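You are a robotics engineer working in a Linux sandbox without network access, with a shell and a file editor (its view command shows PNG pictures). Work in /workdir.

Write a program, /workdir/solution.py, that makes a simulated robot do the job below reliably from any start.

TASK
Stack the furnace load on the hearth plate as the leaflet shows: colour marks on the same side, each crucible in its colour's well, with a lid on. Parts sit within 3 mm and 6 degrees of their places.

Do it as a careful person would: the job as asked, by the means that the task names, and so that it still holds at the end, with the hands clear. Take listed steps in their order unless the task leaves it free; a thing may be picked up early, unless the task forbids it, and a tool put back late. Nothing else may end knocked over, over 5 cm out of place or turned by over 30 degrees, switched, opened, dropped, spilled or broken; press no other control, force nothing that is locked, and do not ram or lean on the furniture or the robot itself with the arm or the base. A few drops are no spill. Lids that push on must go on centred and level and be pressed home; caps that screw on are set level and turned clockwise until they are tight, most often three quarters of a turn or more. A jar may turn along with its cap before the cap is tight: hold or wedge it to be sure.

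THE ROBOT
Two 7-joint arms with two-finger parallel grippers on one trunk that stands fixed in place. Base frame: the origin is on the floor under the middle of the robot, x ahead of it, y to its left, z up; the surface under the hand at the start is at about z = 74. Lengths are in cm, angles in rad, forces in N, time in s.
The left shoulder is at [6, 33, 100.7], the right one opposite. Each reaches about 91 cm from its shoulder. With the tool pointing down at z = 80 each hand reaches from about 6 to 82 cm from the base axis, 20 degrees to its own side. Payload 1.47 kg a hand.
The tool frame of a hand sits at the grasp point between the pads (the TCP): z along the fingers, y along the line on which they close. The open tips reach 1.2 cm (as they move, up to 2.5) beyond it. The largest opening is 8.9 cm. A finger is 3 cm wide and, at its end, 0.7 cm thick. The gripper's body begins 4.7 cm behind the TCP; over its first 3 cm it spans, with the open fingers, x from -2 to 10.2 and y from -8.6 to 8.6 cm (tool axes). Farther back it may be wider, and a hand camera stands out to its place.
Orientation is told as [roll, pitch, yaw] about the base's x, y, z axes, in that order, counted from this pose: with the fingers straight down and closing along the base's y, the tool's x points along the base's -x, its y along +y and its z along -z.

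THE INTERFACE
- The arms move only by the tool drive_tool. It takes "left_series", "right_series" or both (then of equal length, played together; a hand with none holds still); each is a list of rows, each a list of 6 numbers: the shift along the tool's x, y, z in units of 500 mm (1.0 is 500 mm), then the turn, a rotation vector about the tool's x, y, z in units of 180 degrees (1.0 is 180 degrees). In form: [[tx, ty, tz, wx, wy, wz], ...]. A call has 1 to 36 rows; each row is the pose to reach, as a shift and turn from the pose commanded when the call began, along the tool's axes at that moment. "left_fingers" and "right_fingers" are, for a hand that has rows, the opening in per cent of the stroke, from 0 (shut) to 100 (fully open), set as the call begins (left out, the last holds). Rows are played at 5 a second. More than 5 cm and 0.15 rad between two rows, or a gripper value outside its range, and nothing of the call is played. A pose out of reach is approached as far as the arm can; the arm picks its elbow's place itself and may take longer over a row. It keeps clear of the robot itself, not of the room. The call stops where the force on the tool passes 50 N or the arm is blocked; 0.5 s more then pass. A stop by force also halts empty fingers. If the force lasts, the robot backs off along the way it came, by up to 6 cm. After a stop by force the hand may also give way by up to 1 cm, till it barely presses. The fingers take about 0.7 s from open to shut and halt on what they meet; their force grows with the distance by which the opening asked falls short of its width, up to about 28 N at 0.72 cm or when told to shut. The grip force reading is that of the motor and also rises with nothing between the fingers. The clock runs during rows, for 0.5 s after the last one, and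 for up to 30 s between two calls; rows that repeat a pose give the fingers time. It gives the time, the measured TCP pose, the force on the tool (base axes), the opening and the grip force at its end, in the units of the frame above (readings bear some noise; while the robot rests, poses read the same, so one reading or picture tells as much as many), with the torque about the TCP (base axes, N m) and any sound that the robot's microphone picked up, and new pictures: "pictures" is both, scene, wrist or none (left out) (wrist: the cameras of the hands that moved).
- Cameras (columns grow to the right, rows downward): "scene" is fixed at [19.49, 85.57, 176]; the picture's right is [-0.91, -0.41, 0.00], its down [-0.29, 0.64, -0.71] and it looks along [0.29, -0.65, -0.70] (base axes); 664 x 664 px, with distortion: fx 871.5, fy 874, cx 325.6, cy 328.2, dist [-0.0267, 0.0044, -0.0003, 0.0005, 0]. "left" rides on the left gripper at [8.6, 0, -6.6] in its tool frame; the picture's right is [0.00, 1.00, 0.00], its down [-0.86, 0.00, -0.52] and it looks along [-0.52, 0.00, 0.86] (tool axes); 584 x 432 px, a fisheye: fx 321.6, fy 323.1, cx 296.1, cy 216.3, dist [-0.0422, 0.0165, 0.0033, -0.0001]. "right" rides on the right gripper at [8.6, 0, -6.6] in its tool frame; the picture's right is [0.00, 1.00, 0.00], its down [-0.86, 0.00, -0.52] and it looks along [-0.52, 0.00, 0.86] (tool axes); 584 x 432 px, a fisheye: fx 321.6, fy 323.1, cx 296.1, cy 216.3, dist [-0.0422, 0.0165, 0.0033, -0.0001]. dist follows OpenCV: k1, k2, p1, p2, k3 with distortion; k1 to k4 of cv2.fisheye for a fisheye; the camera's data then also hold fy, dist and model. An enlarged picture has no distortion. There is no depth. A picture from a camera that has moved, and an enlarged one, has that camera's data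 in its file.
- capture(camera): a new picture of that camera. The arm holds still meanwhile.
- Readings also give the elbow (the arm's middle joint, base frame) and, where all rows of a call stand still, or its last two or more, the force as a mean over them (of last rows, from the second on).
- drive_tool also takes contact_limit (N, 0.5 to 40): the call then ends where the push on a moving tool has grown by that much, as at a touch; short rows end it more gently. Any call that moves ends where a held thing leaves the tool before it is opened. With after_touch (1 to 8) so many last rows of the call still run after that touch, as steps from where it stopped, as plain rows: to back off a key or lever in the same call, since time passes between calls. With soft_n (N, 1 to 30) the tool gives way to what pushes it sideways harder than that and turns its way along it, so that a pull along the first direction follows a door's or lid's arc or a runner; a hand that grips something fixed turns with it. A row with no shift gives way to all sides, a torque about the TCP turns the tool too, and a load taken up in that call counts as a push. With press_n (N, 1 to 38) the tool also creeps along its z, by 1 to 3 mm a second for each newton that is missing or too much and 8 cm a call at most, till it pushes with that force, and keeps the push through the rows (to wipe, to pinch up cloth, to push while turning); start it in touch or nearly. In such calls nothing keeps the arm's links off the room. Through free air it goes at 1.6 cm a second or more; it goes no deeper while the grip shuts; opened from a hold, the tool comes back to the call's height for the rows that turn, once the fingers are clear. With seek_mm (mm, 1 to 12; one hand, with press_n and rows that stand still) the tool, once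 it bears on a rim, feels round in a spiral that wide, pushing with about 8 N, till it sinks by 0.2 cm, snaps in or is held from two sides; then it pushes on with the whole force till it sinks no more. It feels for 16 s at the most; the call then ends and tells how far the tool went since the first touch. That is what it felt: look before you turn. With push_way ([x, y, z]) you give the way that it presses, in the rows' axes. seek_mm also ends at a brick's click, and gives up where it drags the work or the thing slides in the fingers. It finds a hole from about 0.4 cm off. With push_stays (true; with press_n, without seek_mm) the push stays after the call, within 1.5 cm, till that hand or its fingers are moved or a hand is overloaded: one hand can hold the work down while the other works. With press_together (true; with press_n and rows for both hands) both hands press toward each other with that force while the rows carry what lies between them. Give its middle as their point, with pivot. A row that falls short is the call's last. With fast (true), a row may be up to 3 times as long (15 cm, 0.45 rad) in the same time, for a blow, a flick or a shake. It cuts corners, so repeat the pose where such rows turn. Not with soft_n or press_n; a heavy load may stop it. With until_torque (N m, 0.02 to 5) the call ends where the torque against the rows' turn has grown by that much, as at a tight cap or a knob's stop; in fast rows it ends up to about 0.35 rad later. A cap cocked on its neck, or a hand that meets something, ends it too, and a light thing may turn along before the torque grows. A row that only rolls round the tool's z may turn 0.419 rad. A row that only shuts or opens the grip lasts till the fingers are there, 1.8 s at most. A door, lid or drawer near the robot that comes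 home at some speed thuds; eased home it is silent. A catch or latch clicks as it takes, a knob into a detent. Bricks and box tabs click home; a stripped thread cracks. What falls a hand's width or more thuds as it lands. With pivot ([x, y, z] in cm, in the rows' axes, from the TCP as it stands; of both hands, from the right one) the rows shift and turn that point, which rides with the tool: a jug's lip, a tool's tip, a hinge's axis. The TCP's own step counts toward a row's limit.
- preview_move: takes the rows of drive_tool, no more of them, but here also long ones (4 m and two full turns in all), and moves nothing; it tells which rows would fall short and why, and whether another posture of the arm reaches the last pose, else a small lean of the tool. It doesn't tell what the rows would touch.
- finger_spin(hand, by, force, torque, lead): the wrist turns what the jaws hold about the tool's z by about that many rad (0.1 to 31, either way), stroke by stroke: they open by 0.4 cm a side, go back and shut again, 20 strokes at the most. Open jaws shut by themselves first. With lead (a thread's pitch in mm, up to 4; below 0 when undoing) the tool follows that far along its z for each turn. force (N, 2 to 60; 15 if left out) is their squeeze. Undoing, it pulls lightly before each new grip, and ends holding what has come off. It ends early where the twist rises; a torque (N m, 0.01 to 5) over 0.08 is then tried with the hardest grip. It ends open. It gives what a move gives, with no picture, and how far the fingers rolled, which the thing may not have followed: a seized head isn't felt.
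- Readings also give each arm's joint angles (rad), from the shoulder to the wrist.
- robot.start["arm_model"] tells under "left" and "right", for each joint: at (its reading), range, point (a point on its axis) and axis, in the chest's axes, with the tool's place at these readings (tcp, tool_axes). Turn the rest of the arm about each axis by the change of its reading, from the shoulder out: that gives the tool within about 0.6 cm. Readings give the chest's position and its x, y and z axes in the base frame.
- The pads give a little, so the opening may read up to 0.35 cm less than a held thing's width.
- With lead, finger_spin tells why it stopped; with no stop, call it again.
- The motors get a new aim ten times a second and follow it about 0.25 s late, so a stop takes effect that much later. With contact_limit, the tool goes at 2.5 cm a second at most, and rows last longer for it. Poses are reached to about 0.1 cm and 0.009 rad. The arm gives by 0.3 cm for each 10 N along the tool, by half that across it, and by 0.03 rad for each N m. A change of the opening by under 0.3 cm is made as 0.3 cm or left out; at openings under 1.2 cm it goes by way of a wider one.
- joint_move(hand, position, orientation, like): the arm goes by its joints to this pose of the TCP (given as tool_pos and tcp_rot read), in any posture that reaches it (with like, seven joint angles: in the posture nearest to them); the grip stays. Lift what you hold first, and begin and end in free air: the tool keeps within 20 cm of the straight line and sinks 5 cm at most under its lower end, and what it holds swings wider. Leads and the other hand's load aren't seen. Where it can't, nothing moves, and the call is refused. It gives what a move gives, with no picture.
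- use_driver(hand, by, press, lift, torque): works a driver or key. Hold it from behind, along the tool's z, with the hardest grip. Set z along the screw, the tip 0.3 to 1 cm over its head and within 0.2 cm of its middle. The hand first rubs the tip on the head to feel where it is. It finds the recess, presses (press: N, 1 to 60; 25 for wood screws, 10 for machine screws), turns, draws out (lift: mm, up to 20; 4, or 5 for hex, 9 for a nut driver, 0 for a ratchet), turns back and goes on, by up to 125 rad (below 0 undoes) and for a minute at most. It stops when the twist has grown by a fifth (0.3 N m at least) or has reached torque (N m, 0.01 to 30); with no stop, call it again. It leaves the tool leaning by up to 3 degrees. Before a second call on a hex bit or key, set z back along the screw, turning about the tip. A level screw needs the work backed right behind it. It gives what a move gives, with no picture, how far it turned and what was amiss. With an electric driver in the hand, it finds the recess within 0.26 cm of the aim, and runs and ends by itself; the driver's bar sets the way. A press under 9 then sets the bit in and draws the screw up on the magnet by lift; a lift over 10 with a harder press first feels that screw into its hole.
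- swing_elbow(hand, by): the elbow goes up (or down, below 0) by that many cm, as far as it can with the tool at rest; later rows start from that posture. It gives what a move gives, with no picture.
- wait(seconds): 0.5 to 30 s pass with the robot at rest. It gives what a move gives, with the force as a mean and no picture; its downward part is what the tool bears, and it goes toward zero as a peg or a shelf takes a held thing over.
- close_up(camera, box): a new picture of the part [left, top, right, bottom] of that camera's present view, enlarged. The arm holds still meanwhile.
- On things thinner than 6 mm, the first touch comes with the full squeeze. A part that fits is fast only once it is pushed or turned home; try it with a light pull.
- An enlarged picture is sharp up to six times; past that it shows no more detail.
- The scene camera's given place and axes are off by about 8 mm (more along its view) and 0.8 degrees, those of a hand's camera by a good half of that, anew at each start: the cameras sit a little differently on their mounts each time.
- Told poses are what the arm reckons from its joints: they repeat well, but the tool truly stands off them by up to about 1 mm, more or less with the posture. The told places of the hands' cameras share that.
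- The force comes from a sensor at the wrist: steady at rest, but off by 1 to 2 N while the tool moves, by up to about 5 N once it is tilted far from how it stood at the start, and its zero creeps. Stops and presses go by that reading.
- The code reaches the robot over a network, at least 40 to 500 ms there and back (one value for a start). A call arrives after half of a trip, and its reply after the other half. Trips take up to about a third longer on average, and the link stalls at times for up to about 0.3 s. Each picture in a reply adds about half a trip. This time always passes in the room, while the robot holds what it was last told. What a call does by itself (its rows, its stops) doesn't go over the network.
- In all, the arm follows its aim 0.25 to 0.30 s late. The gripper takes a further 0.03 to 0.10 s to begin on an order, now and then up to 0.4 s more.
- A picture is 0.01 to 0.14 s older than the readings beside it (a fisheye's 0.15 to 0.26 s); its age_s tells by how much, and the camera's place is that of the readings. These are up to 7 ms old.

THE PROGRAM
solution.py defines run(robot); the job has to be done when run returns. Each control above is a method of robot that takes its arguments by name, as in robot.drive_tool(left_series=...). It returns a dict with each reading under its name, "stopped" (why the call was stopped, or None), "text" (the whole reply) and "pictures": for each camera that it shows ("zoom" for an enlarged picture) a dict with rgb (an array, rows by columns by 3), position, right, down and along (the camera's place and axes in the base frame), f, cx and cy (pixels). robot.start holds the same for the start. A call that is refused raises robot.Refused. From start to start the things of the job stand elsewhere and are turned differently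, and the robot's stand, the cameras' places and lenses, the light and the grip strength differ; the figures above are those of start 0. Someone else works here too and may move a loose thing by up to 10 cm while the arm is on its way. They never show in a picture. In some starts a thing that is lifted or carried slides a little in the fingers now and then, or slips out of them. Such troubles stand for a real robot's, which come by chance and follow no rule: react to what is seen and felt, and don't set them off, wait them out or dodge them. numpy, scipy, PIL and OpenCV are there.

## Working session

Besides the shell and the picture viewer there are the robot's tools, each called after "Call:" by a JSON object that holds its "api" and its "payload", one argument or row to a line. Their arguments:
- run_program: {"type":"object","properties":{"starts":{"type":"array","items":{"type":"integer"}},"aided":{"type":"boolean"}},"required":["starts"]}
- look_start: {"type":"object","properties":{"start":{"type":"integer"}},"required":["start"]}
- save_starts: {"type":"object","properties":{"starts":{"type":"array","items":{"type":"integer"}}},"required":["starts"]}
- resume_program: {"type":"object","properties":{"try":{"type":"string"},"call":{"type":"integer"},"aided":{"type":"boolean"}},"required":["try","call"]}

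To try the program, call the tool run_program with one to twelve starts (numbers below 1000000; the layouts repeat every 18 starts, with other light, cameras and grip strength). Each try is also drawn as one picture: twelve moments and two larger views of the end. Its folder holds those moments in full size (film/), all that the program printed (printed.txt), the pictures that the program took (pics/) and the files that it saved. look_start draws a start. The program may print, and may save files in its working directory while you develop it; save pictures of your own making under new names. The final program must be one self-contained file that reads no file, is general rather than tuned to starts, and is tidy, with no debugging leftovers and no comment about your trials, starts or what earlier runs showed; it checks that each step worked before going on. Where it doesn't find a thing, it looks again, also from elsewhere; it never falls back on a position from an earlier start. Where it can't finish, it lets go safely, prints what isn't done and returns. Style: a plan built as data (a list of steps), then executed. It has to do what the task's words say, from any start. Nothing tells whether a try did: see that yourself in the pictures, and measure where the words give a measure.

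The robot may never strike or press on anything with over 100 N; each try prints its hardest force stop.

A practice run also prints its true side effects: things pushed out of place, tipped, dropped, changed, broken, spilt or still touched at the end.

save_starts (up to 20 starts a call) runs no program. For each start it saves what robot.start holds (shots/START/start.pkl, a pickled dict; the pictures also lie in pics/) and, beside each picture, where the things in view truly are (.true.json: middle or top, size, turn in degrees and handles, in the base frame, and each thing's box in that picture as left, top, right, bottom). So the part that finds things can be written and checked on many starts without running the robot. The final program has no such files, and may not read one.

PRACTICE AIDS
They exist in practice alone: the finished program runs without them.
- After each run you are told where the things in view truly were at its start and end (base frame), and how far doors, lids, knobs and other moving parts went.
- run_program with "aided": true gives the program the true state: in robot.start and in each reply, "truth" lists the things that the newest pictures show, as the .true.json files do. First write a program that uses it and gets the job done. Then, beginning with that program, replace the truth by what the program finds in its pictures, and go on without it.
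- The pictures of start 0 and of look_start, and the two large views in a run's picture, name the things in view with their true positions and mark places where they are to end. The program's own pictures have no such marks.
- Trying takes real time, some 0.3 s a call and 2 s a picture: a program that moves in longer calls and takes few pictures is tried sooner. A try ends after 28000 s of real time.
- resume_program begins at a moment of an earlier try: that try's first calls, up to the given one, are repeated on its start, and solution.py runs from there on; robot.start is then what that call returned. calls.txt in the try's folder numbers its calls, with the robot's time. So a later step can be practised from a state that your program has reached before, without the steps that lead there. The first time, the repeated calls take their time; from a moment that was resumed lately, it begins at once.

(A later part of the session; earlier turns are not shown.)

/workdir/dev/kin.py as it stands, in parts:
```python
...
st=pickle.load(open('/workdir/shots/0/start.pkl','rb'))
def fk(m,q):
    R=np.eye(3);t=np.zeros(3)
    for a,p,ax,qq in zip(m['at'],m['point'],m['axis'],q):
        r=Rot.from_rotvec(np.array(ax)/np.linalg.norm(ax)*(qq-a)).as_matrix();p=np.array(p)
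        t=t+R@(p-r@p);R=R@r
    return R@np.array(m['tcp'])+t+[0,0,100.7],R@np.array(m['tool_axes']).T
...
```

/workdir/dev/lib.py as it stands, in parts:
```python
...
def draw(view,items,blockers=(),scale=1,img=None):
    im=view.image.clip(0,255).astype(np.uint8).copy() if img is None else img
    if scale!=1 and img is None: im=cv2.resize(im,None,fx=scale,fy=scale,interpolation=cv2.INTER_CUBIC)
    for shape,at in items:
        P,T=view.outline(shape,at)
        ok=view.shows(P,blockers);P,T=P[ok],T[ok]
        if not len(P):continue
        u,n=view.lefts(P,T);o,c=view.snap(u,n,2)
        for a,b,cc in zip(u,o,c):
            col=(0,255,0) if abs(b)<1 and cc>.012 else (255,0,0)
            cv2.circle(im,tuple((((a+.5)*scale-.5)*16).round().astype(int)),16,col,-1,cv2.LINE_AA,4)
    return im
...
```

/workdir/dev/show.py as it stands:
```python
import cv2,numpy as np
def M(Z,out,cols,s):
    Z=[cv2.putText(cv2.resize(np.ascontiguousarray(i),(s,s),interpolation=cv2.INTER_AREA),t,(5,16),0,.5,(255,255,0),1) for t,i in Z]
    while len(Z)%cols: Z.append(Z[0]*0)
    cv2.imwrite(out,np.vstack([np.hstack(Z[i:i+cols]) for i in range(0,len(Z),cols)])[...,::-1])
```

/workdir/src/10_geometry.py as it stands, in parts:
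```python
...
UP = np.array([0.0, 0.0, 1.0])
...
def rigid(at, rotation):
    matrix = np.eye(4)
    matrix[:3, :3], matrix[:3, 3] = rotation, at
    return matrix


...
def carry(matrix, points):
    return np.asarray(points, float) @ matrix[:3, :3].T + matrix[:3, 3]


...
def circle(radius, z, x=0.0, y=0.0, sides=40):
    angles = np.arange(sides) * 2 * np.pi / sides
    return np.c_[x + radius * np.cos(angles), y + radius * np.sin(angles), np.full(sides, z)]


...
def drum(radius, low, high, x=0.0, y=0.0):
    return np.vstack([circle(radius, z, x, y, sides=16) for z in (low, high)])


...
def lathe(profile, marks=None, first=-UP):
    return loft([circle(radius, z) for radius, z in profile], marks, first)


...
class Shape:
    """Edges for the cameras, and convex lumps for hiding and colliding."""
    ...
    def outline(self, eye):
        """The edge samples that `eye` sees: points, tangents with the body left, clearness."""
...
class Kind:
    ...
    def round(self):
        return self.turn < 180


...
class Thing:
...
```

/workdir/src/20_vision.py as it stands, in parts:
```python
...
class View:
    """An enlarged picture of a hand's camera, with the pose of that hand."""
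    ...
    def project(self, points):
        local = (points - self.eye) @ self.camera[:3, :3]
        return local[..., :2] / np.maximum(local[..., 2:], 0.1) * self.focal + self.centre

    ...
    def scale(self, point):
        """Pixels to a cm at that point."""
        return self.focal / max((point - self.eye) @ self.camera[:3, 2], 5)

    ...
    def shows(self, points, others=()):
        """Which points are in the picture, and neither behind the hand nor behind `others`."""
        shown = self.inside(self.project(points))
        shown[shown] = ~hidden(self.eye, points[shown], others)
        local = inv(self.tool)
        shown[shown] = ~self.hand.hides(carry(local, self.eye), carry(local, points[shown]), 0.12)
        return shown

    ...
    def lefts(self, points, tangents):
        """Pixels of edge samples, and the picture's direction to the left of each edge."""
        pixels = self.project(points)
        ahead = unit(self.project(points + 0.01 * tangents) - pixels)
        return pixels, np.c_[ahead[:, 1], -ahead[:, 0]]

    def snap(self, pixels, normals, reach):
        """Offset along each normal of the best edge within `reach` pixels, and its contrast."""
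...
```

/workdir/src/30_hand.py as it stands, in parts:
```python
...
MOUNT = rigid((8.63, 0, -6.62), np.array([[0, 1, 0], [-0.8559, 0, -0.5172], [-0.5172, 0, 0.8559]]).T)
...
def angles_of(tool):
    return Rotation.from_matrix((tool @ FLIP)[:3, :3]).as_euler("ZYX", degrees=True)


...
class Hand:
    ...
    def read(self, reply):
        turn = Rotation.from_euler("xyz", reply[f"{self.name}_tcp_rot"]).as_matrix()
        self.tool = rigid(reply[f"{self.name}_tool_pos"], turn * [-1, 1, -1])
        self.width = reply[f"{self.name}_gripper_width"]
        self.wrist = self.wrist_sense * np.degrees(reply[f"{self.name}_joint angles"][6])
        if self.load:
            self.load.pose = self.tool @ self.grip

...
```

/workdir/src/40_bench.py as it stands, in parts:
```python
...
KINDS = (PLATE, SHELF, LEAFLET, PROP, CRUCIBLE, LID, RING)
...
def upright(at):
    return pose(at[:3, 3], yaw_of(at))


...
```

```bash
cd /workdir/runs/009_start0; cut -c1-230 out.txt | head -64; echo ...; cut -c1-230 out.txt | tail -48; ls pics | head -12
```

```text
  40.7 mount left [0.12 0.23 -0.26|-0.3 0.3 -0.1] plate [55.91 -3.36 76.24|-93.2 0.0 0.0]
  66.2 mount right [0.13 -0.03 0.33|-0.4 0.8 0.0] plate [55.94 -3.38 76.22|-93.3 0.0 0.0]
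  76.9   v11 refresh gone new shelf(71.3,-2.2,t0) leaflet(84.7,-2.9,t60) blue(58.5,-24.6,t0) red(70.4,17.6,t0) pink(59.2,18.3,t0) lid(64.8,-25.1,t0) lid(65.0,18.1,t0) lid(72.1,24.5,t0) lid(71.0,-25.4,t0)
  90.5   v12 refresh gone new prop(70.8,30.8,t0) black(66.1,25.1,t5) green(58.8,30.7,t0) lid(53.2,27.9,t0) ring(65.1,37.2,t16)
 100.9   v13 refresh gone new prop(69.9,-37.9,t0) orange(64.4,-31.2,t0) yellow(64.1,-37.7,t0) purple(58.2,-30.9,t0) lid(70.7,-31.5,t0) lid(57.9,-37.4,t0)
 112.0   v14 refresh gone new lid(53.9,14.2,t0)
 112.0    plate None [55.94 -3.38 76.22|-93.3 0.0 0.0]
 112.0    shelf None [71.28 -2.18 75.87|-90.5 -0.0 -0.0]
 112.0    leaflet None [84.72 -2.92 87.68|-90.0 -0.2 60.0]
 112.0    crucible blue [58.51 -24.51 74.82|1.2 0.0 0.0]
 112.0    crucible red [70.36 17.59 74.79|-0.1 -0.0 0.0]
 112.0    crucible pink [59.25 18.28 74.84|-1.6 -0.0 0.0]
 112.0    lid None [64.75 -24.80 74.52|0.1 -0.0 0.0]
 112.0    lid None [65.19 17.95 74.38|0.0 0.0 -0.0]
 112.0    lid None [72.35 24.42 74.41|-0.1 0.0 -0.0]
 112.0    lid None [70.98 -25.11 74.58|-0.2 -0.0 0.0]
 112.0    prop None [70.81 30.75 74.63|89.3 -0.0 -0.0]
 112.0    crucible black [65.76 25.29 74.76|1.1 -0.0 0.0]
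 112.0    crucible green [58.74 30.65 74.77|-0.6 -0.0 0.0]
 112.0    lid None [53.17 27.90 74.28|-0.1 -0.0 -0.0]
 112.0    ring None [65.14 37.21 74.45|-1.0 -7.7 14.2]
 112.0    prop None [69.90 -37.91 74.69|88.4 0.0 -0.0]
 112.0    crucible orange [64.44 -31.23 74.70|-0.2 0.0 -0.0]
 112.0    crucible yellow [64.11 -37.66 74.68|-0.6 0.0 0.0]
 112.0    crucible purple [58.22 -30.94 74.61|-0.2 -0.0 0.0]
 112.0    lid None [70.69 -31.54 74.55|-0.1 -0.0 -0.0]
 112.0    lid None [57.88 -37.38 74.55|0.1 -0.0 -0.0]
 112.0    lid None [53.89 14.23 74.48|0.1 -0.0 -0.0]
 112.0 == STEP first prop
 112.0   grasp left [70.81 30.75 74.63|89.3 -0.0 -0.0] tool [-1. -0.  0.] w 1.6 cost 1.8
 129.6   c48 left {'contact_limit': 4} [70.83, 30.76, 81.63] w 2.69 F [0.2, -0.3, -0.1]  left joints allow a turn about the tool's z of: [3.491, -3.316]
 129.6     v16 measure prop [70.83 30.72 74.71|90.2 -0.0 -0.0] d [-0.   -0.01 -0.02] tool [0.05 0.05 6.92] s0.95 sh1.00
 136.3   c54 left {'left_fingers': 0.0} [70.85, 30.72, 81.55] w 1.6 F [0.2, 0.0, 0.3]  left joints allow a turn about the tool's z of: [3.491, -3.316]
 140.9     v17 sight_load prop [56.59 8.20 84.04|86.6 0.2 0.5] d [-0.06 -0.    0.03] tool [-0.09  0.03  6.82] s0.98 sh0.77
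 140.9     v17 sight_base plate [55.96 -3.37 76.24|-93.2 0.0 0.0] d [0.02 0.   0.01] tool [-0.04 11.66 14.57] s0.99 sh0.62
 149.8   c62 left {'contact_limit': 4} [56.63, 8.19, 84.09] w 1.6 F [-0.1, 0.0, -1.0]  left joints allow a turn about the tool's z of: [4.014, -2.618]
 149.8     v18 sight_load prop [56.63 8.20 77.29|86.7 0.2 -0.0] d [0.01 0.01 0.02] tool [-0.08  0.02  6.8 ] s0.95 sh0.77
 149.8     v18 sight_base plate [55.99 -3.33 76.24|-93.1 0.0 0.0] d [ 0.03  0.04 -0.  ] tool [-0.04 11.57  7.81] s0.88 sh0.25
 157.4   c68 left {'contact_limit': 4} [56.66, 8.19, 82.33] w 1.6 F [0.2, 0.0, 0.3] stopped in row 9 (left hand): the force on the tool changed by as much as was asked; the commanded pose now lies on the row's line, as far along a
 159.0   c69 left {'left_fingers': 26.966292134831463} [56.62, 8.3, 82.33] w 2.43 F [0.2, 0.2, 0.3]  left joints allow a turn about the tool's z of: [4.189, -2.618]
 160.3     v19 check prop [56.75 8.21 75.53|86.7 0.2 -0.3] d [ 0.15 -0.13 -0.  ] tool [ 0.03  0.07 11.89] s0.93 sh0.93
 160.3 == STEP second prop
 160.3   grasp right [69.90 -37.91 74.69|88.4 0.0 -0.0] tool [-2. -0. -0.] w 1.6 cost 1.9
 166.9   v20 refresh gone lid(57.9,-37.4,t0) new lid(57.4,-37.3,t0) lid(60.6,-27.9,t7) lid(62.3,-23.7,t0)
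 177.7   c79 right {'contact_limit': 4} [70.0, -37.89, 81.64] w 2.69 F [-0.2, -0.2, 0.5]  right joints allow a turn about the tool's z of: [3.316, -3.491]
 177.7     v21 measure prop [69.97 -37.84 74.68|87.3 0.0 -0.0] d [-0.05  0.05 -0.15] tool [ 0.01 -0.03  6.96] s0.97 sh1.00
 184.3   c85 right {'right_fingers': 0.0} [69.91, -37.88, 81.59] w 1.6 F [0.0, -0.4, 0.5]  right joints allow a turn about the tool's z of: [3.316, -3.491]
 189.1     v22 sight_load prop [55.35 -14.94 84.76|86.8 0.1 -0.1] d [-0.   -0.    0.01] tool [ 0.01 -0.01  6.91] s0.89 sh0.77
 189.1     v22 sight_base plate [55.95 -3.37 76.21|-93.3 0.0 0.0] d [-0.04 -0.03 -0.02] tool [ -0.14 -11.62  15.42] s1.00 sh0.63
 193.7   c89 right {'contact_limit': 4} [55.18, -14.92, 84.12] w 1.6 F [-0.3, -0.2, -0.6]  right joints allow a turn about the tool's z of: [2.443, -4.189]
 193.7     v23 sight_load prop [55.12 -14.92 77.22|86.7 0.0 0.7] d [-0.1   0.02  0.01] tool [-0.09 -0.02  6.9 ] s0.94 sh0.78
 193.7     v23 sight_base plate [55.94 -3.35 76.21|-93.4 -0.0 0.0] d [-0.01  0.02 -0.  ] tool [  0.03 -11.62   7.87] s0.89 sh0.22
 201.4   c95 right {'contact_limit': 4} [55.28, -14.96, 82.4] w 1.6 F [-0.6, -0.8, 0.6] stopped in row 9 (right hand): the force on the tool changed by as much as was asked; the commanded pose now lies on the row's line, as far al
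 202.9   c96 right {'right_fingers': 26.966292134831463} [55.28, -14.96, 82.4] w 2.43 F [-0.6, -0.8, 0.3]  right joints allow a turn about the tool's z of: [2.443, -4.189]
 204.3     v24 check prop [55.36 -14.90 75.48|86.5 -0.1 -0.1] d [ 0.06  0.03 -0.02] tool [-0.09 -0.01 11.91] s0.97 sh0.91
 204.3 == STEP firing ring
 204.3   grasp left [64.89 36.94 74.54|-1.0 -0.0 0.0] tool [-1. -0.  0.] w 2.0 cost 2.8
 211.1   v25 refresh gone new lid(49.9,49.3,t7)
 224.1   c106 left {'contact_limit': 4} [64.97, 36.91, 77.24] w 3.14 F [0.4, 0.0, 0.5]  left joints allow a turn about the tool's z of: [3.491, -3.665]
 224.1     v26 measure ring [65.02 36.95 74.67|-0.6 0.0 0.0] d [0.08 0.01 0.12] tool [ 0.05 -0.05  2.57] s0.98 sh1.00
 224.1     v26 measure ring [65.00 36.95 74.66|-0.8 0.3 -0.0] d [0.06 0.01 0.11] tool [ 0.03 -0.05  2.58] s0.98 sh1.00
 224.1     v26 measure ring [65.01 36.95 74.66|-0.6 0.2 0.1] d [-0.01  0.   -0.01] tool [ 0.04 -0.05  2.58] s0.98 sh1.00
 231.1   c112 left {'left_fingers': 0.0} [65.02, 37.0, 77.4] w 1.98 F [0.2, -0.1, 0.3]  left joints allow a turn about the tool's z of: [3.491, -3.665]
 237.0     v27 sight_load ring [52.49 -3.20 84.72|-33.2 0.4 -0.0] d [-0.03  0.04 -0.03] tool [-0.07 -0.02  2.76] s0.87 sh0.74
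...
 437.4     v51 sight_base plate [55.93 -3.35 76.18|-93.4 0.0 -0.1] d [-0.05  0.01 -0.04] tool [ 6.84 -1.86  5.21] s0.92 sh0.17
 444.6   c229 right {'contact_limit': 4} [55.52, -10.56, 80.13] w 2.62 F [-0.7, 0.1, 0.5] stopped in row 6 (right hand): the force on the tool changed by as much as was asked; the commanded pose now lies on the row's line, as far 
 446.1   c230 right {'right_fingers': 38.42696629213483} [55.52, -10.56, 80.15] w 3.46 F [-0.7, 0.0, 0.9]  right joints allow a turn about the tool's z of: [4.538, -2.967]
 447.5     v52 check crucible [55.57 -10.46 75.91|56.6 1.4 -0.7] d [ 0.06  0.14 -0.02] tool [0.13 0.02 9.23] s0.89 sh0.85
 447.5 == STEP lid of the red crucible
 447.5   grasp right [53.89 14.23 74.48|0.1 -0.0 -0.0] tool [75. -0. -0.] w 1.2 cost 0.9
 465.8   c240 right {'contact_limit': 4} [53.09, 13.96, 77.77] w 2.85 F [-0.9, -0.5, 0.8]  right joints allow a turn about the tool's z of: [2.967, -3.142]
 465.8     v54 measure lid [53.98 14.16 74.38|-0.4 -0.0 0.0] d [-0.05 -0.06 -0.04] tool [-0.14 -0.05  3.51] s0.67 sh0.90
 465.8     v54 measure lid [54.06 14.10 74.26|0.9 -12.9 0.2] d [ 0.03 -0.12 -0.16] tool [-0.2   0.01  3.64] s0.86 sh0.89
 465.8     v54 measure lid [54.05 14.10 74.26|-0.6 -12.8 0.6] d [ 0.07 -0.06 -0.11] tool [-0.19  0.01  3.63] s0.87 sh0.88
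 469.1   c243 right {'right_fingers': 0.0} [53.28, 14.05, 77.73] w 1.15 F [-0.7, -0.1, 1.3]  right joints allow a turn about the tool's z of: [4.014, -3.142]
 473.2     v55 sight_load lid [56.36 3.68 84.71|-18.1 0.2 0.3] d [-0.08 -0.1  -0.09] tool [-0.12 -0.01  3.64] s0.82 sh0.33
 473.2     v55 sight_base crucible [56.44 3.88 75.97|-63.2 0.0 -0.0] d [0.   0.1  0.05] tool [ 0.07 -0.01 12.38] s0.78 sh0.84
 481.1   c251 right {'contact_limit': 4} [56.49, 3.96, 84.17] w 1.15 F [-0.7, 0.1, 0.8]  right joints allow a turn about the tool's z of: [3.316, -3.142]
 481.1     v56 sight_load lid [56.42 3.87 80.52|-18.1 0.0 0.4] d [ 0.01 -0.   -0.01] tool [-0.12 -0.    3.65] s0.90 sh0.34
 481.1     v56 sight_base crucible [56.47 3.91 75.91|-63.2 -0.0 -0.0] d [ 0.03  0.03 -0.06] tool [-0.07  0.04  8.26] s0.74 sh0.61
 488.5   c257 right {'contact_limit': 4} [56.61, 4.07, 82.7] w 1.15 F [-0.5, -0.1, 1.3] stopped in row 7 (right hand): the force on the tool changed by as much as was asked; the commanded pose now lies on the row's line, as far al
 490.1   c258 right {'right_fingers': 21.91011235955056} [56.61, 4.07, 82.71] w 1.95 F [-0.6, -0.2, 0.8]  right joints allow a turn about the tool's z of: [3.84, -3.142]
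 491.4     v57 check lid [56.49 3.84 78.98|-18.4 -5.5 6.3] d [-0.03 -0.1  -0.09] tool [-0.19  0.05  8.73] s0.74 sh0.88
 491.4 == STEP lid of the green crucible
 491.4   grasp left [65.22 17.81 74.34|0.2 -0.0 0.0] tool [-15.   0.   0.] w 1.2 cost 1.5
 511.6   c268 left {'contact_limit': 4} [64.8, 17.95, 77.88] w 2.82 F [0.1, 0.3, 0.4]  left joints allow a turn about the tool's z of: [2.967, -3.665]
 511.6     v59 measure lid [64.68 17.97 74.38|-0.6 -0.0 0.0] d [-0.15  0.01 -0.  ] tool [-0.12 -0.01  3.5 ] s0.88 sh0.85
 511.6     v59 measure lid [64.64 17.99 74.41|0.0 2.4 0.9] d [-0.18  0.02  0.02] tool [-0.16 -0.02  3.47] s0.91 sh0.85
 511.6     v59 measure lid [64.64 17.99 74.40|-0.5 2.3 0.9] d [-0.04  0.02  0.02] tool [-0.16 -0.02  3.48] s0.90 sh0.85
 518.5   c274 left {'left_fingers': 0.0} [64.7, 18.07, 77.95] w 1.15 F [0.4, 0.6, 1.4]  left joints allow a turn about the tool's z of: [2.967, -3.665]
 522.9     v60 sight_load lid [56.03 -1.00 84.77|-2.7 -0.4 0.1] d [-0.11  0.05 -0.06] tool [-0.12 -0.02  3.62] s0.69 sh0.31
 522.9     v60 sight_base crucible [56.19 -0.97 75.92|-123.2 -0.0 -0.0] d [0.09 0.03 0.02] tool [ 0.03 -0.05 12.47] s0.84 sh0.85
 527.2   c279 left {'contact_limit': 4} [56.26, -1.13, 84.16] w 1.15 F [0.2, 0.1, -0.3]  left joints allow a turn about the tool's z of: [3.316, -3.316]
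 527.2     v61 sight_load lid [56.15 -1.06 80.53|-3.2 -0.1 0.1] d [-0.    0.01 -0.01] tool [-0.12 -0.03  3.63] s1.00 sh0.29
 527.2     v61 sight_base crucible [56.16 -0.99 75.82|-123.1 -0.0 -0.0] d [-0.03 -0.02 -0.11] tool [-0.12 -0.08  8.34] s0.69 sh0.68
 534.7   c285 left {'contact_limit': 4} [56.38, -1.07, 82.66] w 1.15 F [0.2, 0.0, 0.5] stopped in row 8 (left hand): the force on the tool changed by as much as was asked; the commanded pose now lies on the row's line, as far alon
 536.3   c286 left {'left_fingers': 21.91011235955056} [56.39, -1.08, 82.67] w 1.95 F [0.6, 0.2, 0.2]  left joints allow a turn about the tool's z of: [3.316, -3.316]
 537.7     v62 check lid [55.99 -0.94 78.75|-2.7 -4.8 -1.3] d [-0.27  0.1  -0.29] tool [-0.46 -0.08  8.94] s0.85 sh0.78
 537.7 == STEP lid of the yellow crucible
 537.7   grasp right [64.72 -24.81 74.58|0.1 -0.0 0.0] tool [15. -0.  0.] w 1.2 cost 1.5
 558.7   c296 right {'contact_limit': 4} [64.59, -24.82, 77.94] w 2.75 F [-0.6, 0.9, 1.1]  right joints allow a turn about the tool's z of: [3.665, -3.491]
 558.7     v64 measure lid [64.46 -24.85 74.41|0.3 -0.0 -0.0] d [-0.19 -0.01 -0.12] tool [-0.13 -0.02  3.53] s0.79 sh0.87
 558.7     v64 measure lid [64.40 -24.86 74.41|0.2 2.7 -0.6] d [-0.25 -0.02 -0.12] tool [-0.19 -0.02  3.53] s0.89 sh0.87
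 558.7     v64 measure lid [64.38 -24.87 74.40|0.3 2.7 -0.6] d [-0.08 -0.02 -0.01] tool [-0.21 -0.02  3.54] s0.89 sh0.87
 561.9   c299 right {'right_fingers': 0.0} [64.5, -24.86, 77.97] w 1.15 F [-0.5, 0.5, 1.2]  right joints allow a turn about the tool's z of: [3.665, -3.491]
 566.2     v65 sight_load lid [55.77 -5.87 84.70|-3.5 -0.3 0.3] d [-0.03  0.01 -0.08] tool [-0.07 -0.02  3.65] s0.72 sh0.35
 566.2     v65 sight_base crucible [55.93 -5.84 75.91|-63.4 0.0 -0.0] d [0.11 0.02 0.04] tool [ 0.03  0.01 12.45] s0.86 sh0.84
 570.5   c304 right {'contact_limit': 4} [56.03, -5.89, 84.2] w 1.15 F [-0.5, 0.7, 0.9]  right joints allow a turn about the tool's z of: [2.618, -4.014]
 570.5     v66 sight_load lid [55.95 -5.90 80.55|-3.4 0.1 -0.0] d [-0.   -0.01 -0.01] tool [-0.07 -0.01  3.65] s0.86 sh0.34
 570.5     v66 sight_base crucible [55.95 -5.84 75.84|-63.5 0.0 -0.0] d [ 0.01 -0.   -0.07] tool [-0.06 -0.06  8.36] s0.58 sh0.69
 570.5 !! do the yellow crucible is not where it was
 570.5 cpu 80.385261107
000_left.json
000_left.png
000_right.json
000_right.png
000_scene.json
000_scene.png
010_zoom.json
010_zoom.png
013_zoom.json
013_zoom.png
015_zoom.json
015_zoom.png
```

```bash
cd /workdir/dev; cat >> lib.py <<'E'
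def load(run):
    d=glob.glob(f'/workdir/runs/{run}*')[0];L=pickle.load(open(d+'/log.pkl','rb'))
    pics=sorted(glob.glob(d+'/pics/*_zoom.png'),key=lambda p:int(os.path.basename(p).split('_')[0]))
    def view(i):
        m=L['views'][i];return View(dict(m,rgb=cv2.imread(pics[i])[...,::-1]),m['tool'],m['mount'],m['width'])
    L['view']=view;return L
KN={k.name:k for k in KINDS}
def others(f): return [Thing(KN[n],p) for n,p in f['others']]
def tool_of(r,h): return rigid(r[h+'_tool_pos'],Rotation.from_euler('xyz',r[h+'_tcp_rot']).as_matrix()*[-1,1,-1])
def crop(v,im,p,r):
    u=v.project(p);r=int(r*v.scale(p));return cv2.getRectSubPix(im,(2*r,2*r),tuple(map(float,u)))
E
python - <<'E'
s=open('lib.py').read()
s=s.replace("P,T=view.outline(shape,at)","P,T,_=view.outline(shape,at)")
open('lib.py','w').write(s)
E
cat > t8.py <<'E'
from lib import *
L=load(sys.argv[1]);a,b=int(sys.argv[2]),int(sys.argv[3]);prev=None
for i,(n,k,r) in enumerate(L['calls'],1):
    if n!='drive_tool':continue
    h='left' if 'left_series' in k else 'right';T=tool_of(r,h)
    if a<=i<=b:
        row=np.array(k[h+'_series'][-1]);P=tool_of(prev,h);want=P[:3,:3]@row[:3]*50
        print(i,h,len(k[h+'_series']),'want',want,'got',T[:3,3]-P[:3,3],'rot',P[:3,:3]@row[3:]*180,np.degrees(Rotation.from_matrix(T[:3,:3]@P[:3,:3].T).as_rotvec()),'q',(np.array(r[h+'_joint angles'])-prev[h+'_joint angles'])*1000//1)
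    prev=r
E
python t8.py 009_start0 275 286; python t8.py 009_start0 56 68;  python - <<'E'
from lib import *
L=load('009_start0');print(L['calls'][284][2]['stopped'])
E
```

```text
275 left 5 want [ 0.     0.    10.442] got [ 0.03 -0.07 10.33] rot [ 0.  0. -0.] [ 0.031  0.11  -0.115] q [  40.  145.  -92.  -69. -119.  188.   68.]
276 left 8 want [ -8.63  -19.006   0.112] got [ -8.6  -19.06   0.11] rot [-0.033 -0.11  -2.415] [ 0.187 -0.175 -2.063] q [339.   7.  16.   0. -15.  -5. 320.]
278 left 2 want [0.185 0.029 0.059] got [0.25 0.08 0.02] rot [-0.119  0.373 -0.406] [-0.258  0.505 -0.514] q [-17.  -7.   4. -17.   3.  14. -14.]
279 left 10 want [-0.065 -0.051 -4.263] got [-0.12 -0.15 -4.25] rot [ 0.139 -0.133  0.108] [ 0.237 -0.379  0.113] q [-11. -44.  46.  49.  27. -97. -14.]
281 left 2 want [ 0.027  0.071 -0.709] got [ 0.05  0.1  -0.72] rot [-0.122  0.17   0.052] [-0.237  0.379 -0.113] q [-10. -12.   7.   4.  12.  -7. -12.]
282 left 2 want [-0.023 -0.029  0.011] got [-0.01 -0.01  0.03] rot [ 0.115 -0.209  0.165] [ 0.149 -0.47   0.515] q [  9.   2.  -7.   6.  -3. -10.  10.]
283 left 2 want [-0.013 -0.019 -0.019] got [ 0.   -0.01 -0.02] rot [-0.033  0.261 -0.35 ] [-0.204  0.487 -0.514] q [-10.  -3.   6.  -7.   4.   9. -11.]
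284 left 2 want [-0.013 -0.009  0.001] got [0.   0.01 0.01] rot [ 0.17  -0.227  0.165] [ 0.201 -0.488 -0.001] q [  9.   2.  -7.   6.  -5. -12.   4.]
285 left 8 want [-0.013 -0.019 -1.209] got [ 0.08 -0.03 -0.8 ] rot [-0.032  0.261  0.166] [-0.365  0.359  0.517] q [-10. -17.   7.  -5.  20.  -5.  -5.]
286 left 3 want [-0. -0.  0.] got [ 0.01 -0.01  0.01] rot [-0.  0. -0.] [0. 0. 0.] q [ 0.  0.  0.  0. -3.  0.  0.]
56 left 10 want [-14.197 -22.531  -0.051] got [-14.16 -22.53  -0.03] rot [ 0.169 -0.119 -3.543] [ 0.169 -0.119 -3.677] q [ 129. -267.  180.  490.   48. -176.  400.]
58 left 2 want [-0.047 -0.018 -0.047] got [-0.08  0.   -0.08] rot [ 0.208 -0.496  0.206] [ 0.257 -0.531  0.575] q [  0.  -9.  -3.  12.  -4. -13.  14.]
59 left 2 want [ 0.033 -0.018  0.033] got [ 0.02 -0.06  0.03] rot [-0.048  0.035 -0.369] [ 0.006  0.114 -0.63 ] q [ 1.  3.  0. -5. -3.  3. -8.]
60 left 2 want [0.013 0.042 0.003] got [ 0.04  0.13 -0.05] rot [-0.055 -0.079  0.261] [0. 0. 0.] q [-2.  0.  0.  2.  0. -2. -4.]
61 left 2 want [-0.027 -0.088  0.053] got [-0.04 -0.11  0.07] rot [-0.055 -0.079  0.261] [ 0.057 -0.003  0.573] q [ 3. -3. -3. -3.  2.  1. 10.]
62 left 15 want [ 0.013  0.022 -6.774] got [ 0.02  0.04 -6.74] rot [-0.111 -0.076 -0.312] [-0.41  -0.149 -0.52 ] q [  40.   85.  -76.   74.  -78. -154.   39.]
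64 left 2 want [-0.011  0.023 -0.651] got [ 0.03 -0.05 -0.65] rot [ 0.219 -0.04   0.213] [0.35  0.095 0.462] q [ -2.  21.   7.  -5. -30.   5.  27.]
65 left 2 want [-0.041  0.073 -0.001] got [-0.06  0.09 -0.03] rot [-0.131 -0.134 -0.249] [-0.471 -0.203 -0.464] q [-11.  -5.   6.  14.   1. -17. -13.]
66 left 2 want [ 0.019 -0.017  0.029] got [ 0.   -0.01  0.03] rot [0.34  0.068 0.215] [ 0.67  -0.325  0.47 ] q [10. -4. -9. -5. -7.  7. 18.]
67 left 2 want [ 0.019 -0.007 -0.001] got [ 0.04 -0.09  0.02] rot [-0.331  0.393 -0.253] [-0.2    0.528 -0.462] q [  0.   7.   2.  -9.   5.   9. -15.]
68 left 10 want [-0.021  0.083 -1.721] got [ 0.02  0.06 -1.13] rot [-0.131 -0.134  0.209] [0. 0. 0.] q [ 10.  16. -17.   4. -13. -23.   7.]
stopped in row 8 (left hand): the force on the tool changed by as much as was asked; the commanded pose now lies on the row's line, as far along as the tool got
```

```bash
cd /workdir/dev; cat > t9.py <<'E'
from lib import *
import json
from kin import fk
L=load('009_start0');st=pickle.load(open('../shots/0/start.pkl','rb'))
S={};n=0
J=sorted(glob.glob('../runs/009_start0/pics/*_zoom.json'))
print(open(J[0]).read())
for i,(nm,k,r) in enumerate(L['calls'],1):
    if nm=='drive_tool':last=r
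    else:
        h=k['camera'];j=json.load(open(J[n]));n+=1
        if h!='left' or n>42:continue
        p,R=fk(st['arm_model'][h],last[h+'_joint angles']);R=np.array(last['chest axes']).T@R;T=tool_of(last,h)
        C=np.array([j['right'],j['down'],j['along']]).T
        rv=lambda A:np.degrees(Rotation.from_matrix(A).as_rotvec())
        print(last[h+'_tcp_rot'],'fk-told',p-T[:3,3],rv(T[:3,:3].T@R),'cam-fk',R.T@(j['position']-T[:3,3]),rv(R.T@C@MOUNT[:3,:3].T))
E
python t9.py
```

```text
{"position": [59.91, -0.06, 106.13], "right": [0.0005, -1.0, 0.0012], "down": [-1.0, -0.0005, -0.0018], "along": [0.0018, -0.0012, -1.0], "f": 286.0, "cx": 292.0, "cy": 324.8, "age_s": 0.188}
[0.002, 0.544, -3.141] fk-told [0.045 0.007 0.04 ] [ 0.041  0.1   -0.037] cam-fk [ 8.602 -0.054 -6.651] [ 0.012 -0.023  0.006]
[0.0, -0.002, -2.018] fk-told [ 0.028  0.048 -0.019] [-0.013  0.116 -0.058] cam-fk [ 8.625 -0.067 -6.61 ] [-0.008 -0.029  0.056]
[-0.002, 0.693, -3.07] fk-told [-0.004  0.024  0.015] [-0.009 -0.019 -0.047] cam-fk [ 8.587 -0.007 -6.674] [-0.014  0.015 -0.01 ]
[-0.003, -0.084, 2.518] fk-told [ 0.033 -0.01   0.066] [-0.022  0.065 -0.059] cam-fk [ 8.631  0.03  -6.547] [ 0.058 -0.088 -0.001]
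[0.0, 0.525, 1.644] fk-told [ 0.034 -0.003  0.004] [-0.041  0.046 -0.038] cam-fk [ 8.653  0.075 -6.61 ] [-0.01  -0.06   0.027]
[0.0, 0.005, 0.773] fk-told [-0.058 -0.018 -0.069] [-0.078  0.104  0.031] cam-fk [ 8.673  0.067 -6.571] [ 0.065 -0.081 -0.066]
[0.002, 0.539, -3.142] fk-told [-0.022 -0.043  0.043] [-0.007  0.018 -0.012] cam-fk [ 8.595 -0.056 -6.65 ] [ 0.085 -0.003 -0.038]
[0.002, 0.54, 3.141] fk-told [-0.011 -0.037 -0.013] [ 0.026 -0.046  0.13 ] cam-fk [ 8.594 -0.042 -6.651] [ 0.06   0.021 -0.16 ]
[0.007, 0.536, -3.142] fk-told [ 0.004  0.032 -0.002] [ 0.115  0.026 -0.03 ] cam-fk [ 8.592 -0.054 -6.642] [-0.032  0.    -0.064]
[-0.003, 0.0, 3.135] fk-told [-0.047 -0.033  0.011] [-0.035 -0.053  0.08 ] cam-fk [ 8.564 -0.014 -6.688] [ 0.049  0.186 -0.069]
[-0.002, -0.007, -3.138] fk-told [-0.003  0.012  0.006] [-0.07  -0.008  0.031] cam-fk [ 8.553 -0.039 -6.611] [ 0.042  0.059 -0.036]
[-0.005, 0.002, 3.081] fk-told [ 0.024 -0.008  0.039] [0.072 0.045 0.051] cam-fk [ 8.573 -0.057 -6.536] [-0.02  -0.047 -0.096]
[-0.004, 0.012, 3.081] fk-told [ 0.051  0.006 -0.   ] [-0.126  0.031 -0.065] cam-fk [ 8.591  0.023 -6.623] [0.055 0.043 0.04 ]
[-0.005, 0.01, 3.084] fk-told [ 0.051 -0.002  0.042] [ 0.045  0.158 -0.028] cam-fk [ 8.559 -0.032 -6.591] [ 0.007 -0.087 -0.004]
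[-0.002, -0.005, 3.122] fk-told [ 0.043  0.006 -0.003] [ 0.029 -0.016  0.015] cam-fk [ 8.586 -0.038 -6.645] [-0.017  0.019 -0.094]
[0.005, 0.0, 3.124] fk-told [-0.027  0.003 -0.078] [-0.047 -0.083 -0.055] cam-fk [ 8.571 -0.014 -6.633] [0.059 0.064 0.02 ]
[0.002, 0.003, 2.555] fk-told [0.062 0.046 0.067] [0.082 0.102 0.094] cam-fk [ 8.594 -0.045 -6.629] [-0.016 -0.057 -0.08 ]
[0.0, 0.016, 2.555] fk-told [-0.007  0.046 -0.03 ] [ 0.013 -0.109 -0.097] cam-fk [ 8.554  0.022 -6.64 ] [0.052 0.058 0.069]
[0.0, 0.019, 2.555] fk-told [-0.005 -0.029  0.056] [-0.017  0.076 -0.018] cam-fk [ 8.571  0.03  -6.627] [ 0.046 -0.011 -0.018]
[0.004, 0.002, 2.878] fk-told [-0.043 -0.063 -0.025] [ 0.047 -0.098  0.051] cam-fk [ 8.603 -0.008 -6.648] [ 0.056  0.106 -0.035]
[0.001, 0.002, 2.878] fk-told [-0.026 -0.12   0.014] [-0.046 -0.019  0.14 ] cam-fk [ 8.586 -0.013 -6.626] [-0.008  0.025 -0.124]
[-0.002, -0.002, 1.782] fk-told [-0.008  0.036  0.041] [-0.034  0.064 -0.003] cam-fk [ 8.599  0.067 -6.618] [ 0.027 -0.017 -0.008]
[-0.005, 0.016, 1.782] fk-told [0.045 0.062 0.03 ] [ 0.041 -0.057  0.015] cam-fk [ 8.565  0.026 -6.623] [-0.038  0.052 -0.052]
[-0.007, 0.023, 1.773] fk-told [0.015 0.006 0.028] [ 0.028  0.083 -0.065] cam-fk [ 8.625  0.113 -6.592] [-0.003 -0.056 -0.006]
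[0.002, 0.0, 3.122] fk-told [-0.014 -0.038 -0.017] [ 0.012  0.001 -0.019] cam-fk [ 8.612  0.046 -6.6  ] [0.008 0.071 0.054]
[0.001, 0.0, 3.121] fk-told [ 0.021 -0.048  0.039] [-0.042  0.119  0.08 ] cam-fk [ 8.605 -0.017 -6.612] [ 0.034 -0.034 -0.103]
[-0.002, 0.0, 2.89] fk-told [ 0.007  0.043 -0.051] [-0.071  0.021 -0.008] cam-fk [ 8.587 -0.145 -6.567] [ 0.082 -0.035 -0.107]
[0.003, 0.005, 3.135] fk-told [0.058 0.086 0.019] [0.034 0.059 0.113] cam-fk [ 8.61  -0.057 -6.608] [-0.05  -0.072 -0.037]
[-0.005, -0.004, 3.138] fk-told [0.036 0.008 0.029] [-0.015  0.098 -0.018] cam-fk [ 8.625 -0.05  -6.6  ] [-0.032 -0.016  0.017]
[0.002, 0.0, 0.997] fk-told [-0.028 -0.056 -0.019] [0.022 0.004 0.057] cam-fk [ 8.668  0.056 -6.669] [-0.039  0.01  -0.093]
[0.005, 0.019, 0.998] fk-told [-0.023 -0.043  0.016] [-0.003  0.022  0.047] cam-fk [ 8.67   0.076 -6.613] [ 0.024  0.009 -0.043]
```

```bash
cd /workdir/dev; cat > t10.py <<'E'
from lib import *
P=[];E=[]
for run in('009_start0','009_start2'):
  L=load(run)
  for n,k,r in L['calls']:
    if n=='drive_tool' and not r['stopped']:
        h='left' if 'left_series' in k else 'right'
        if h=='left':P.append(r[h+'_tool_pos']);E.append(r[h+'_tcp_rot'])
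P=np.array(P);E=np.array(E)
for nm,A,ps in(('pos',P,np.arange(.05,.3,.0001)),('rot',E,np.arange(.004,.03,.000005))):
    for c in range(3):
        s=abs(np.exp(2j*np.pi*A[:,c][None]/ps[:,None]).mean(1));i=s.argmax();print(nm,c,ps[i].round(5),s[i].round(2))
L=load('009_start0');st=pickle.load(open('../shots/0/start.pkl','rb'));C=tool_of(st,'left')
for i,(n,k,r) in enumerate(L['calls'][:69],1):
    if n=='drive_tool' and 'left_series' in k:
        row=np.array(k['left_series'][-1]);C=C@rigid(row[:3]*50,Rotation.from_rotvec(row[3:]*np.pi).as_matrix());T=tool_of(r,'left')
        if i>44:print(i,C[:3,3],angles_of(C),'err',T[:3,3]-C[:3,3],angles_of(T)-angles_of(C))
E
python t10.py
```

```text
pos 0 0.2537 0.23
pos 1 0.285 0.26
pos 2 0.1349 0.25
rot 0 0.02999 0.66
rot 1 0.02999 0.33
rot 2 0.02508 0.34
45 [70.828 30.717 86.54 ] [ 0.325  0.097 -0.03 ] err [0.042 0.023 0.02 ] [-0.234 -0.269  0.202]
46 [70.793 30.706 86.477] [ 0.459  0.269 -0.201] err [-0.033 -0.016  0.013] [0.147 0.132 0.201]
47 [70.869 30.745 86.484] [ 0.08  -0.133 -0.2  ] err [ 0.021 -0.035 -0.024] [ 0.011 -0.154  0.029]
48 [70.801 30.761 81.634] [ 0.215  0.154 -0.028] err [ 0.029 -0.001 -0.004] [-0.009  0.247  0.143]
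50 [70.804 30.72  81.597] [ 0.219 -0.248 -0.143] err [ 0.036 -0.01   0.033] [-0.013 -0.039 -0.029]
51 [70.796 30.73  81.56 ] [0.221 0.039 0.03 ] err [ 0.064  0.02  -0.05 ] [-0.015 -0.153  0.257]
52 [70.769 30.699 81.644] [ 0.223  0.153 -0.257] err [ 0.001 -0.009  0.016] [-0.017 -0.039 -0.144]
53 [70.831 30.728 81.577] [0.225 0.039 0.145] err [ 0.019  0.012 -0.047] [-0.02  -0.153  0.142]
54 [70.831 30.728 81.577] [0.225 0.039 0.145] err [ 0.019 -0.008 -0.027] [-0.02  -0.153  0.142]
55 [70.856 30.751 90.865] [0.225 0.039 0.145] err [-0.026 -0.031  0.025] [-0.02  -0.039 -0.03 ]
56 [56.666  8.215 90.812] [-3.318 -0.074  0.314] err [ 0.004 -0.025  0.048] [-0.154 -0.04  -0.027]
58 [56.62   8.197 90.765] [-3.113 -0.558  0.551] err [-0.03  -0.007  0.015] [ 0.215 -0.073  0.022]
59 [56.653  8.178 90.798] [-3.482 -0.525  0.5  ] err [-0.043 -0.048  0.012] [-0.047  0.01   0.072]
60 [56.667  8.22  90.8  ] [-3.22  -0.607  0.451] err [-0.017  0.04  -0.04 ] [-0.309  0.092  0.122]
61 [56.64   8.132 90.853] [-2.958 -0.689  0.401] err [-0.03   0.018 -0.023] [0.002 0.173 0.23 ]
62 [56.673  8.125 84.079] [-3.269 -0.773  0.294] err [-0.043  0.065  0.011] [-0.203  0.085 -0.065]
64 [56.663  8.149 83.428] [-3.058 -0.8    0.515] err [-0.003 -0.009  0.012] [0.045 0.227 0.058]
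65 [56.621  8.222 83.427] [-3.306 -0.941  0.393] err [-0.021  0.008 -0.017] [-0.166  0.139 -0.278]
66 [56.64   8.205 83.456] [-3.095 -0.854  0.727] err [-0.04   0.015 -0.016] [ 0.082 -0.235  0.075]
67 [56.659  8.198 83.456] [-3.343 -0.48   0.374] err [-0.019 -0.068  0.004] [-0.128 -0.093  0.199]
68 [56.634  8.275 81.735] [-3.132 -0.621  0.251] err [ 0.026 -0.085  0.595] [-0.339  0.048  0.322]
69 [56.634  8.275 81.735] [-3.132 -0.621  0.251] err [-0.014  0.025  0.595] [-0.168  0.048  0.15 ]
```

```bash
cd /workdir/dev; cat > t11.py <<'E'
from lib import *
Z=[]
for run,ids in(('009_start0',(54,59,61,62,64,66,57)),):
  L=load(run)
  for i in ids:
    f=[f for f in L['fits'] if f['view']==i and f['kind']=='lid'][0];v=L['view'](i)
    im=crop(v,v.image.clip(0,255).astype(np.uint8),f['pose'][:3,3]+[0,0,.8-(i in(61,66))*1.5],2.1+(i in(61,66))*1.2)
    Z.append((str(i),im))
Z+=[(t,z['rgb'][150:450,150:450]) for t,z,T,w in []]
Lg=pickle.load(open('../runs/007_start2/log.pkl','rb'))
Z+=[(t,r['pictures']['zoom']['rgb'][200:520,170:490]) for t,r in Lg if t=='lid_side' and 'zoom' in r['pictures']][:1]
M(Z,'../v/m.png',4,380)
E
python t11.py
```

```text
(no output)
```

View /workdir/v/m.png

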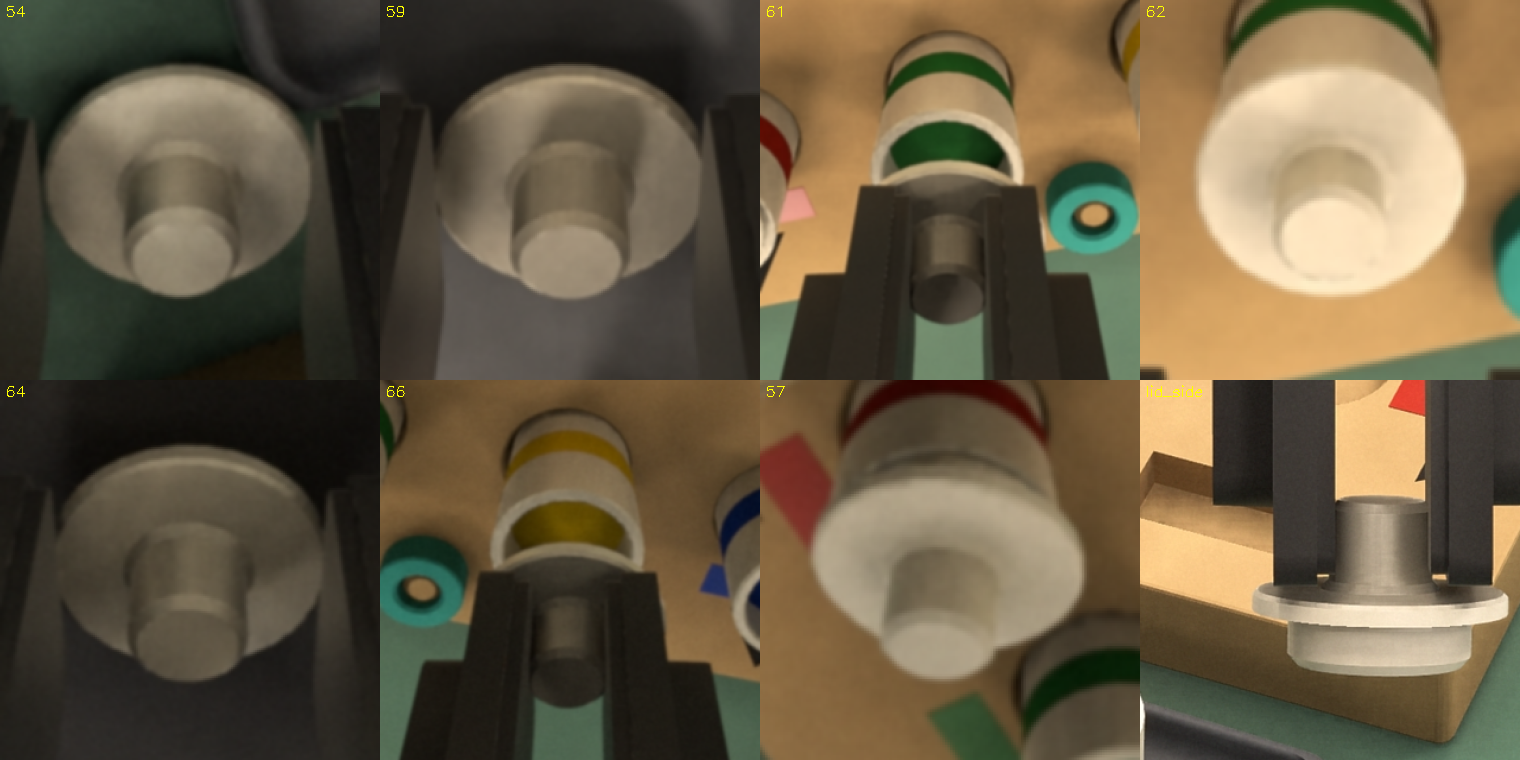

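```bash
cd /workdir/dev; cat > prof.py <<'E'
from lib import *
def calib(make,p0,groups,sig,iters=4,freez=.03):
    """groups: list of (pose,[(view,others)]) ; shared xy per group"""
    p=np.array(p0,float);P=[g[0].copy() for g in groups];Z=[g[0][2,3] for g in groups]
    for it in range(iters):
        sh=make(p);rows=[];rhs=[];n=len(p)+3*len(groups)
        D=[(make(p+1e-3*np.eye(len(p))[k]).edges[:,:3]-sh.edges[:,:3])/1e-3 for k in range(len(p))]
        for gi,(_,vs) in enumerate(groups):
            for v,oth in vs:
                pts,tan,clear=v.outline(sh,P[gi]);ok=v.shows(pts,oth);pts,tan=pts[ok],tan[ok]
                loc=carry(inv(P[gi]),pts);idx=[np.argmin(norm(sh.edges[:,:3]-q,axis=1)) for q in loc]
                u,nr=v.lefts(pts,tan);sc=v.scale(pts[0]);o,c=v.snap(u,nr,max(2,sc*(.12 if it<2 else .05)))
                J=np.zeros((len(pts),n));rate=lambda m:((v.project(pts+1e-3*m)-u)*nr).sum(1)/1e-3
                for k in range(len(p)):J[:,k]=rate(D[k][idx]@P[gi][:3,:3].T)
                for k in range(3):J[:,len(p)+3*gi+k]=rate(np.eye(3)[k])
                w=np.clip(c/.03,0,1)/np.sqrt(1+(o/(3 if it<2 else 1))**2)*.5;rows.append(J*w[:,None]);rhs.append(o*w)
            r=np.zeros((1,n));r[0,len(p)+3*gi+2]=1/freez;rows.append(r);rhs.append([(Z[gi]-P[gi][2,3])/freez])
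        rows.append(np.eye(n)[:len(p)]/np.array(sig)[:,None]);rhs.append((np.array(p0)-p)/sig)
        x=np.linalg.lstsq(np.vstack(rows),np.concatenate(rhs),rcond=None)[0];p+=x[:len(p)]
        for gi in range(len(groups)):P[gi][:3,3]+=x[len(p)+3*gi:][:3]
    print(p,np.concatenate(rhs).std());print(np.array([q[:3,3] for q in P]).round(2).tolist())
    return p,P
def groups(runs,kind):
    G=[]
    for run in runs:
        L=load(run);seen=set()
        for f in L['fits']:
            if f['kind']==kind and f['who'][:2]==['measure','pick'] and f['view'] not in seen and f['support']>.6:
                seen.add(f['view']);at=f['pose'].copy()
                if at[0,3]<55.5:continue
                at[2,3]=74.6;G.append((upright(at),[(L['view'](f['view']-k),others(f)) for k in(0,1)]))
    return G
if __name__=='__main__':
  runs=sys.argv[1:]
  mk=lambda p:Shape([lathe([(0.98,0),(1.09,.12),(1.09,p[1]),(p[0],p[1]),(p[0],p[2]),(.6,p[2]+.12)]),lathe([(p[3],.95),(p[3],p[4]),(p[5],p[6])],first=UP)],[drum(1.09,0,.5),drum(1.5,.55,.76),drum(.6,.76,1.9)])
  calib(mk,[1.5,.55,.75,.6,1.8,.52,1.9],groups(runs,'lid'),[.1,.1,.1,.05,.1,.05,.05],6)
  mk=lambda p:Shape([lathe([(p[0],0),(p[1],.08),(p[2],p[3]),(p[4],p[5]),(p[6],p[7]-.05),(p[6]-.05,p[7]),(p[8]+.05,p[7]),(p[8],p[7]-.05),(p[8],3.3)],{2:-1,3:1})],[np.vstack([circle(1.27,0,sides=16),circle(1.36,3.6,sides=16)])])
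  calib(mk,[1.19,1.27,1.31,1.3,1.335,2.2,1.35,3.6,1.12],groups(runs,'crucible'),[.05]*9,6)
  mk=lambda p:Shape([lathe([(p[0]-.05,0),(p[0],.05),(p[0],p[1]-.05),(p[0]-.05,p[1]),(p[2]+.08,p[1]),(p[2],p[1]-.08),(p[2],.6)],{2:1})],[drum(1,0,.9)])
  calib(mk,[1,.9,.47],groups(runs,'ring'),[.05]*3,6)
E
python prof.py 009_start0 009_start2
```

```text
[1.504 0.591 0.641 0.609 1.675 0.492 1.901] 0.2508406846271269
[[64.75, 17.95, 74.6], [64.52, -24.83, 74.61], [64.76, 22.96, 74.62], [70.97, 22.99, 74.62]]
[1.19  1.248 1.294 1.297 1.345 2.189 1.376 3.613 1.148] 0.20527175062993014
[[70.37, 17.65, 74.63], [66.56, 34.48, 74.62], [64.09, -37.57, 74.62], [58.51, -24.5, 74.64], [69.5, 35.09, 74.62], [65.09, -31.79, 74.57], [57.77, -19.61, 74.55]]Traceback (most recent call last):
  File "/workdir/dev/prof.py", line 40, in <module>
    calib(mk,[1,.9,.47],groups(runs,'ring'),[.05]*3,6)
    ~~~~~^^^^^^^^^^^^^^^^^^^^^^^^^^^^^^^^^^^^^^^^^^^^^
  File "/workdir/dev/prof.py", line 7, in calib
    D=[(make(p+1e-3*np.eye(len(p))[k]).edges[:,:3]-sh.edges[:,:3])/1e-3 for k in range(len(p))]
        ~~~~~~~~~~~~~~~~~~~~~~~~~~~~~~~~~~~~~~~~~~^~~~~~~~~~~~~~~
ValueError: operands could not be broadcast together with shapes (440,3) (400,3) 
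```

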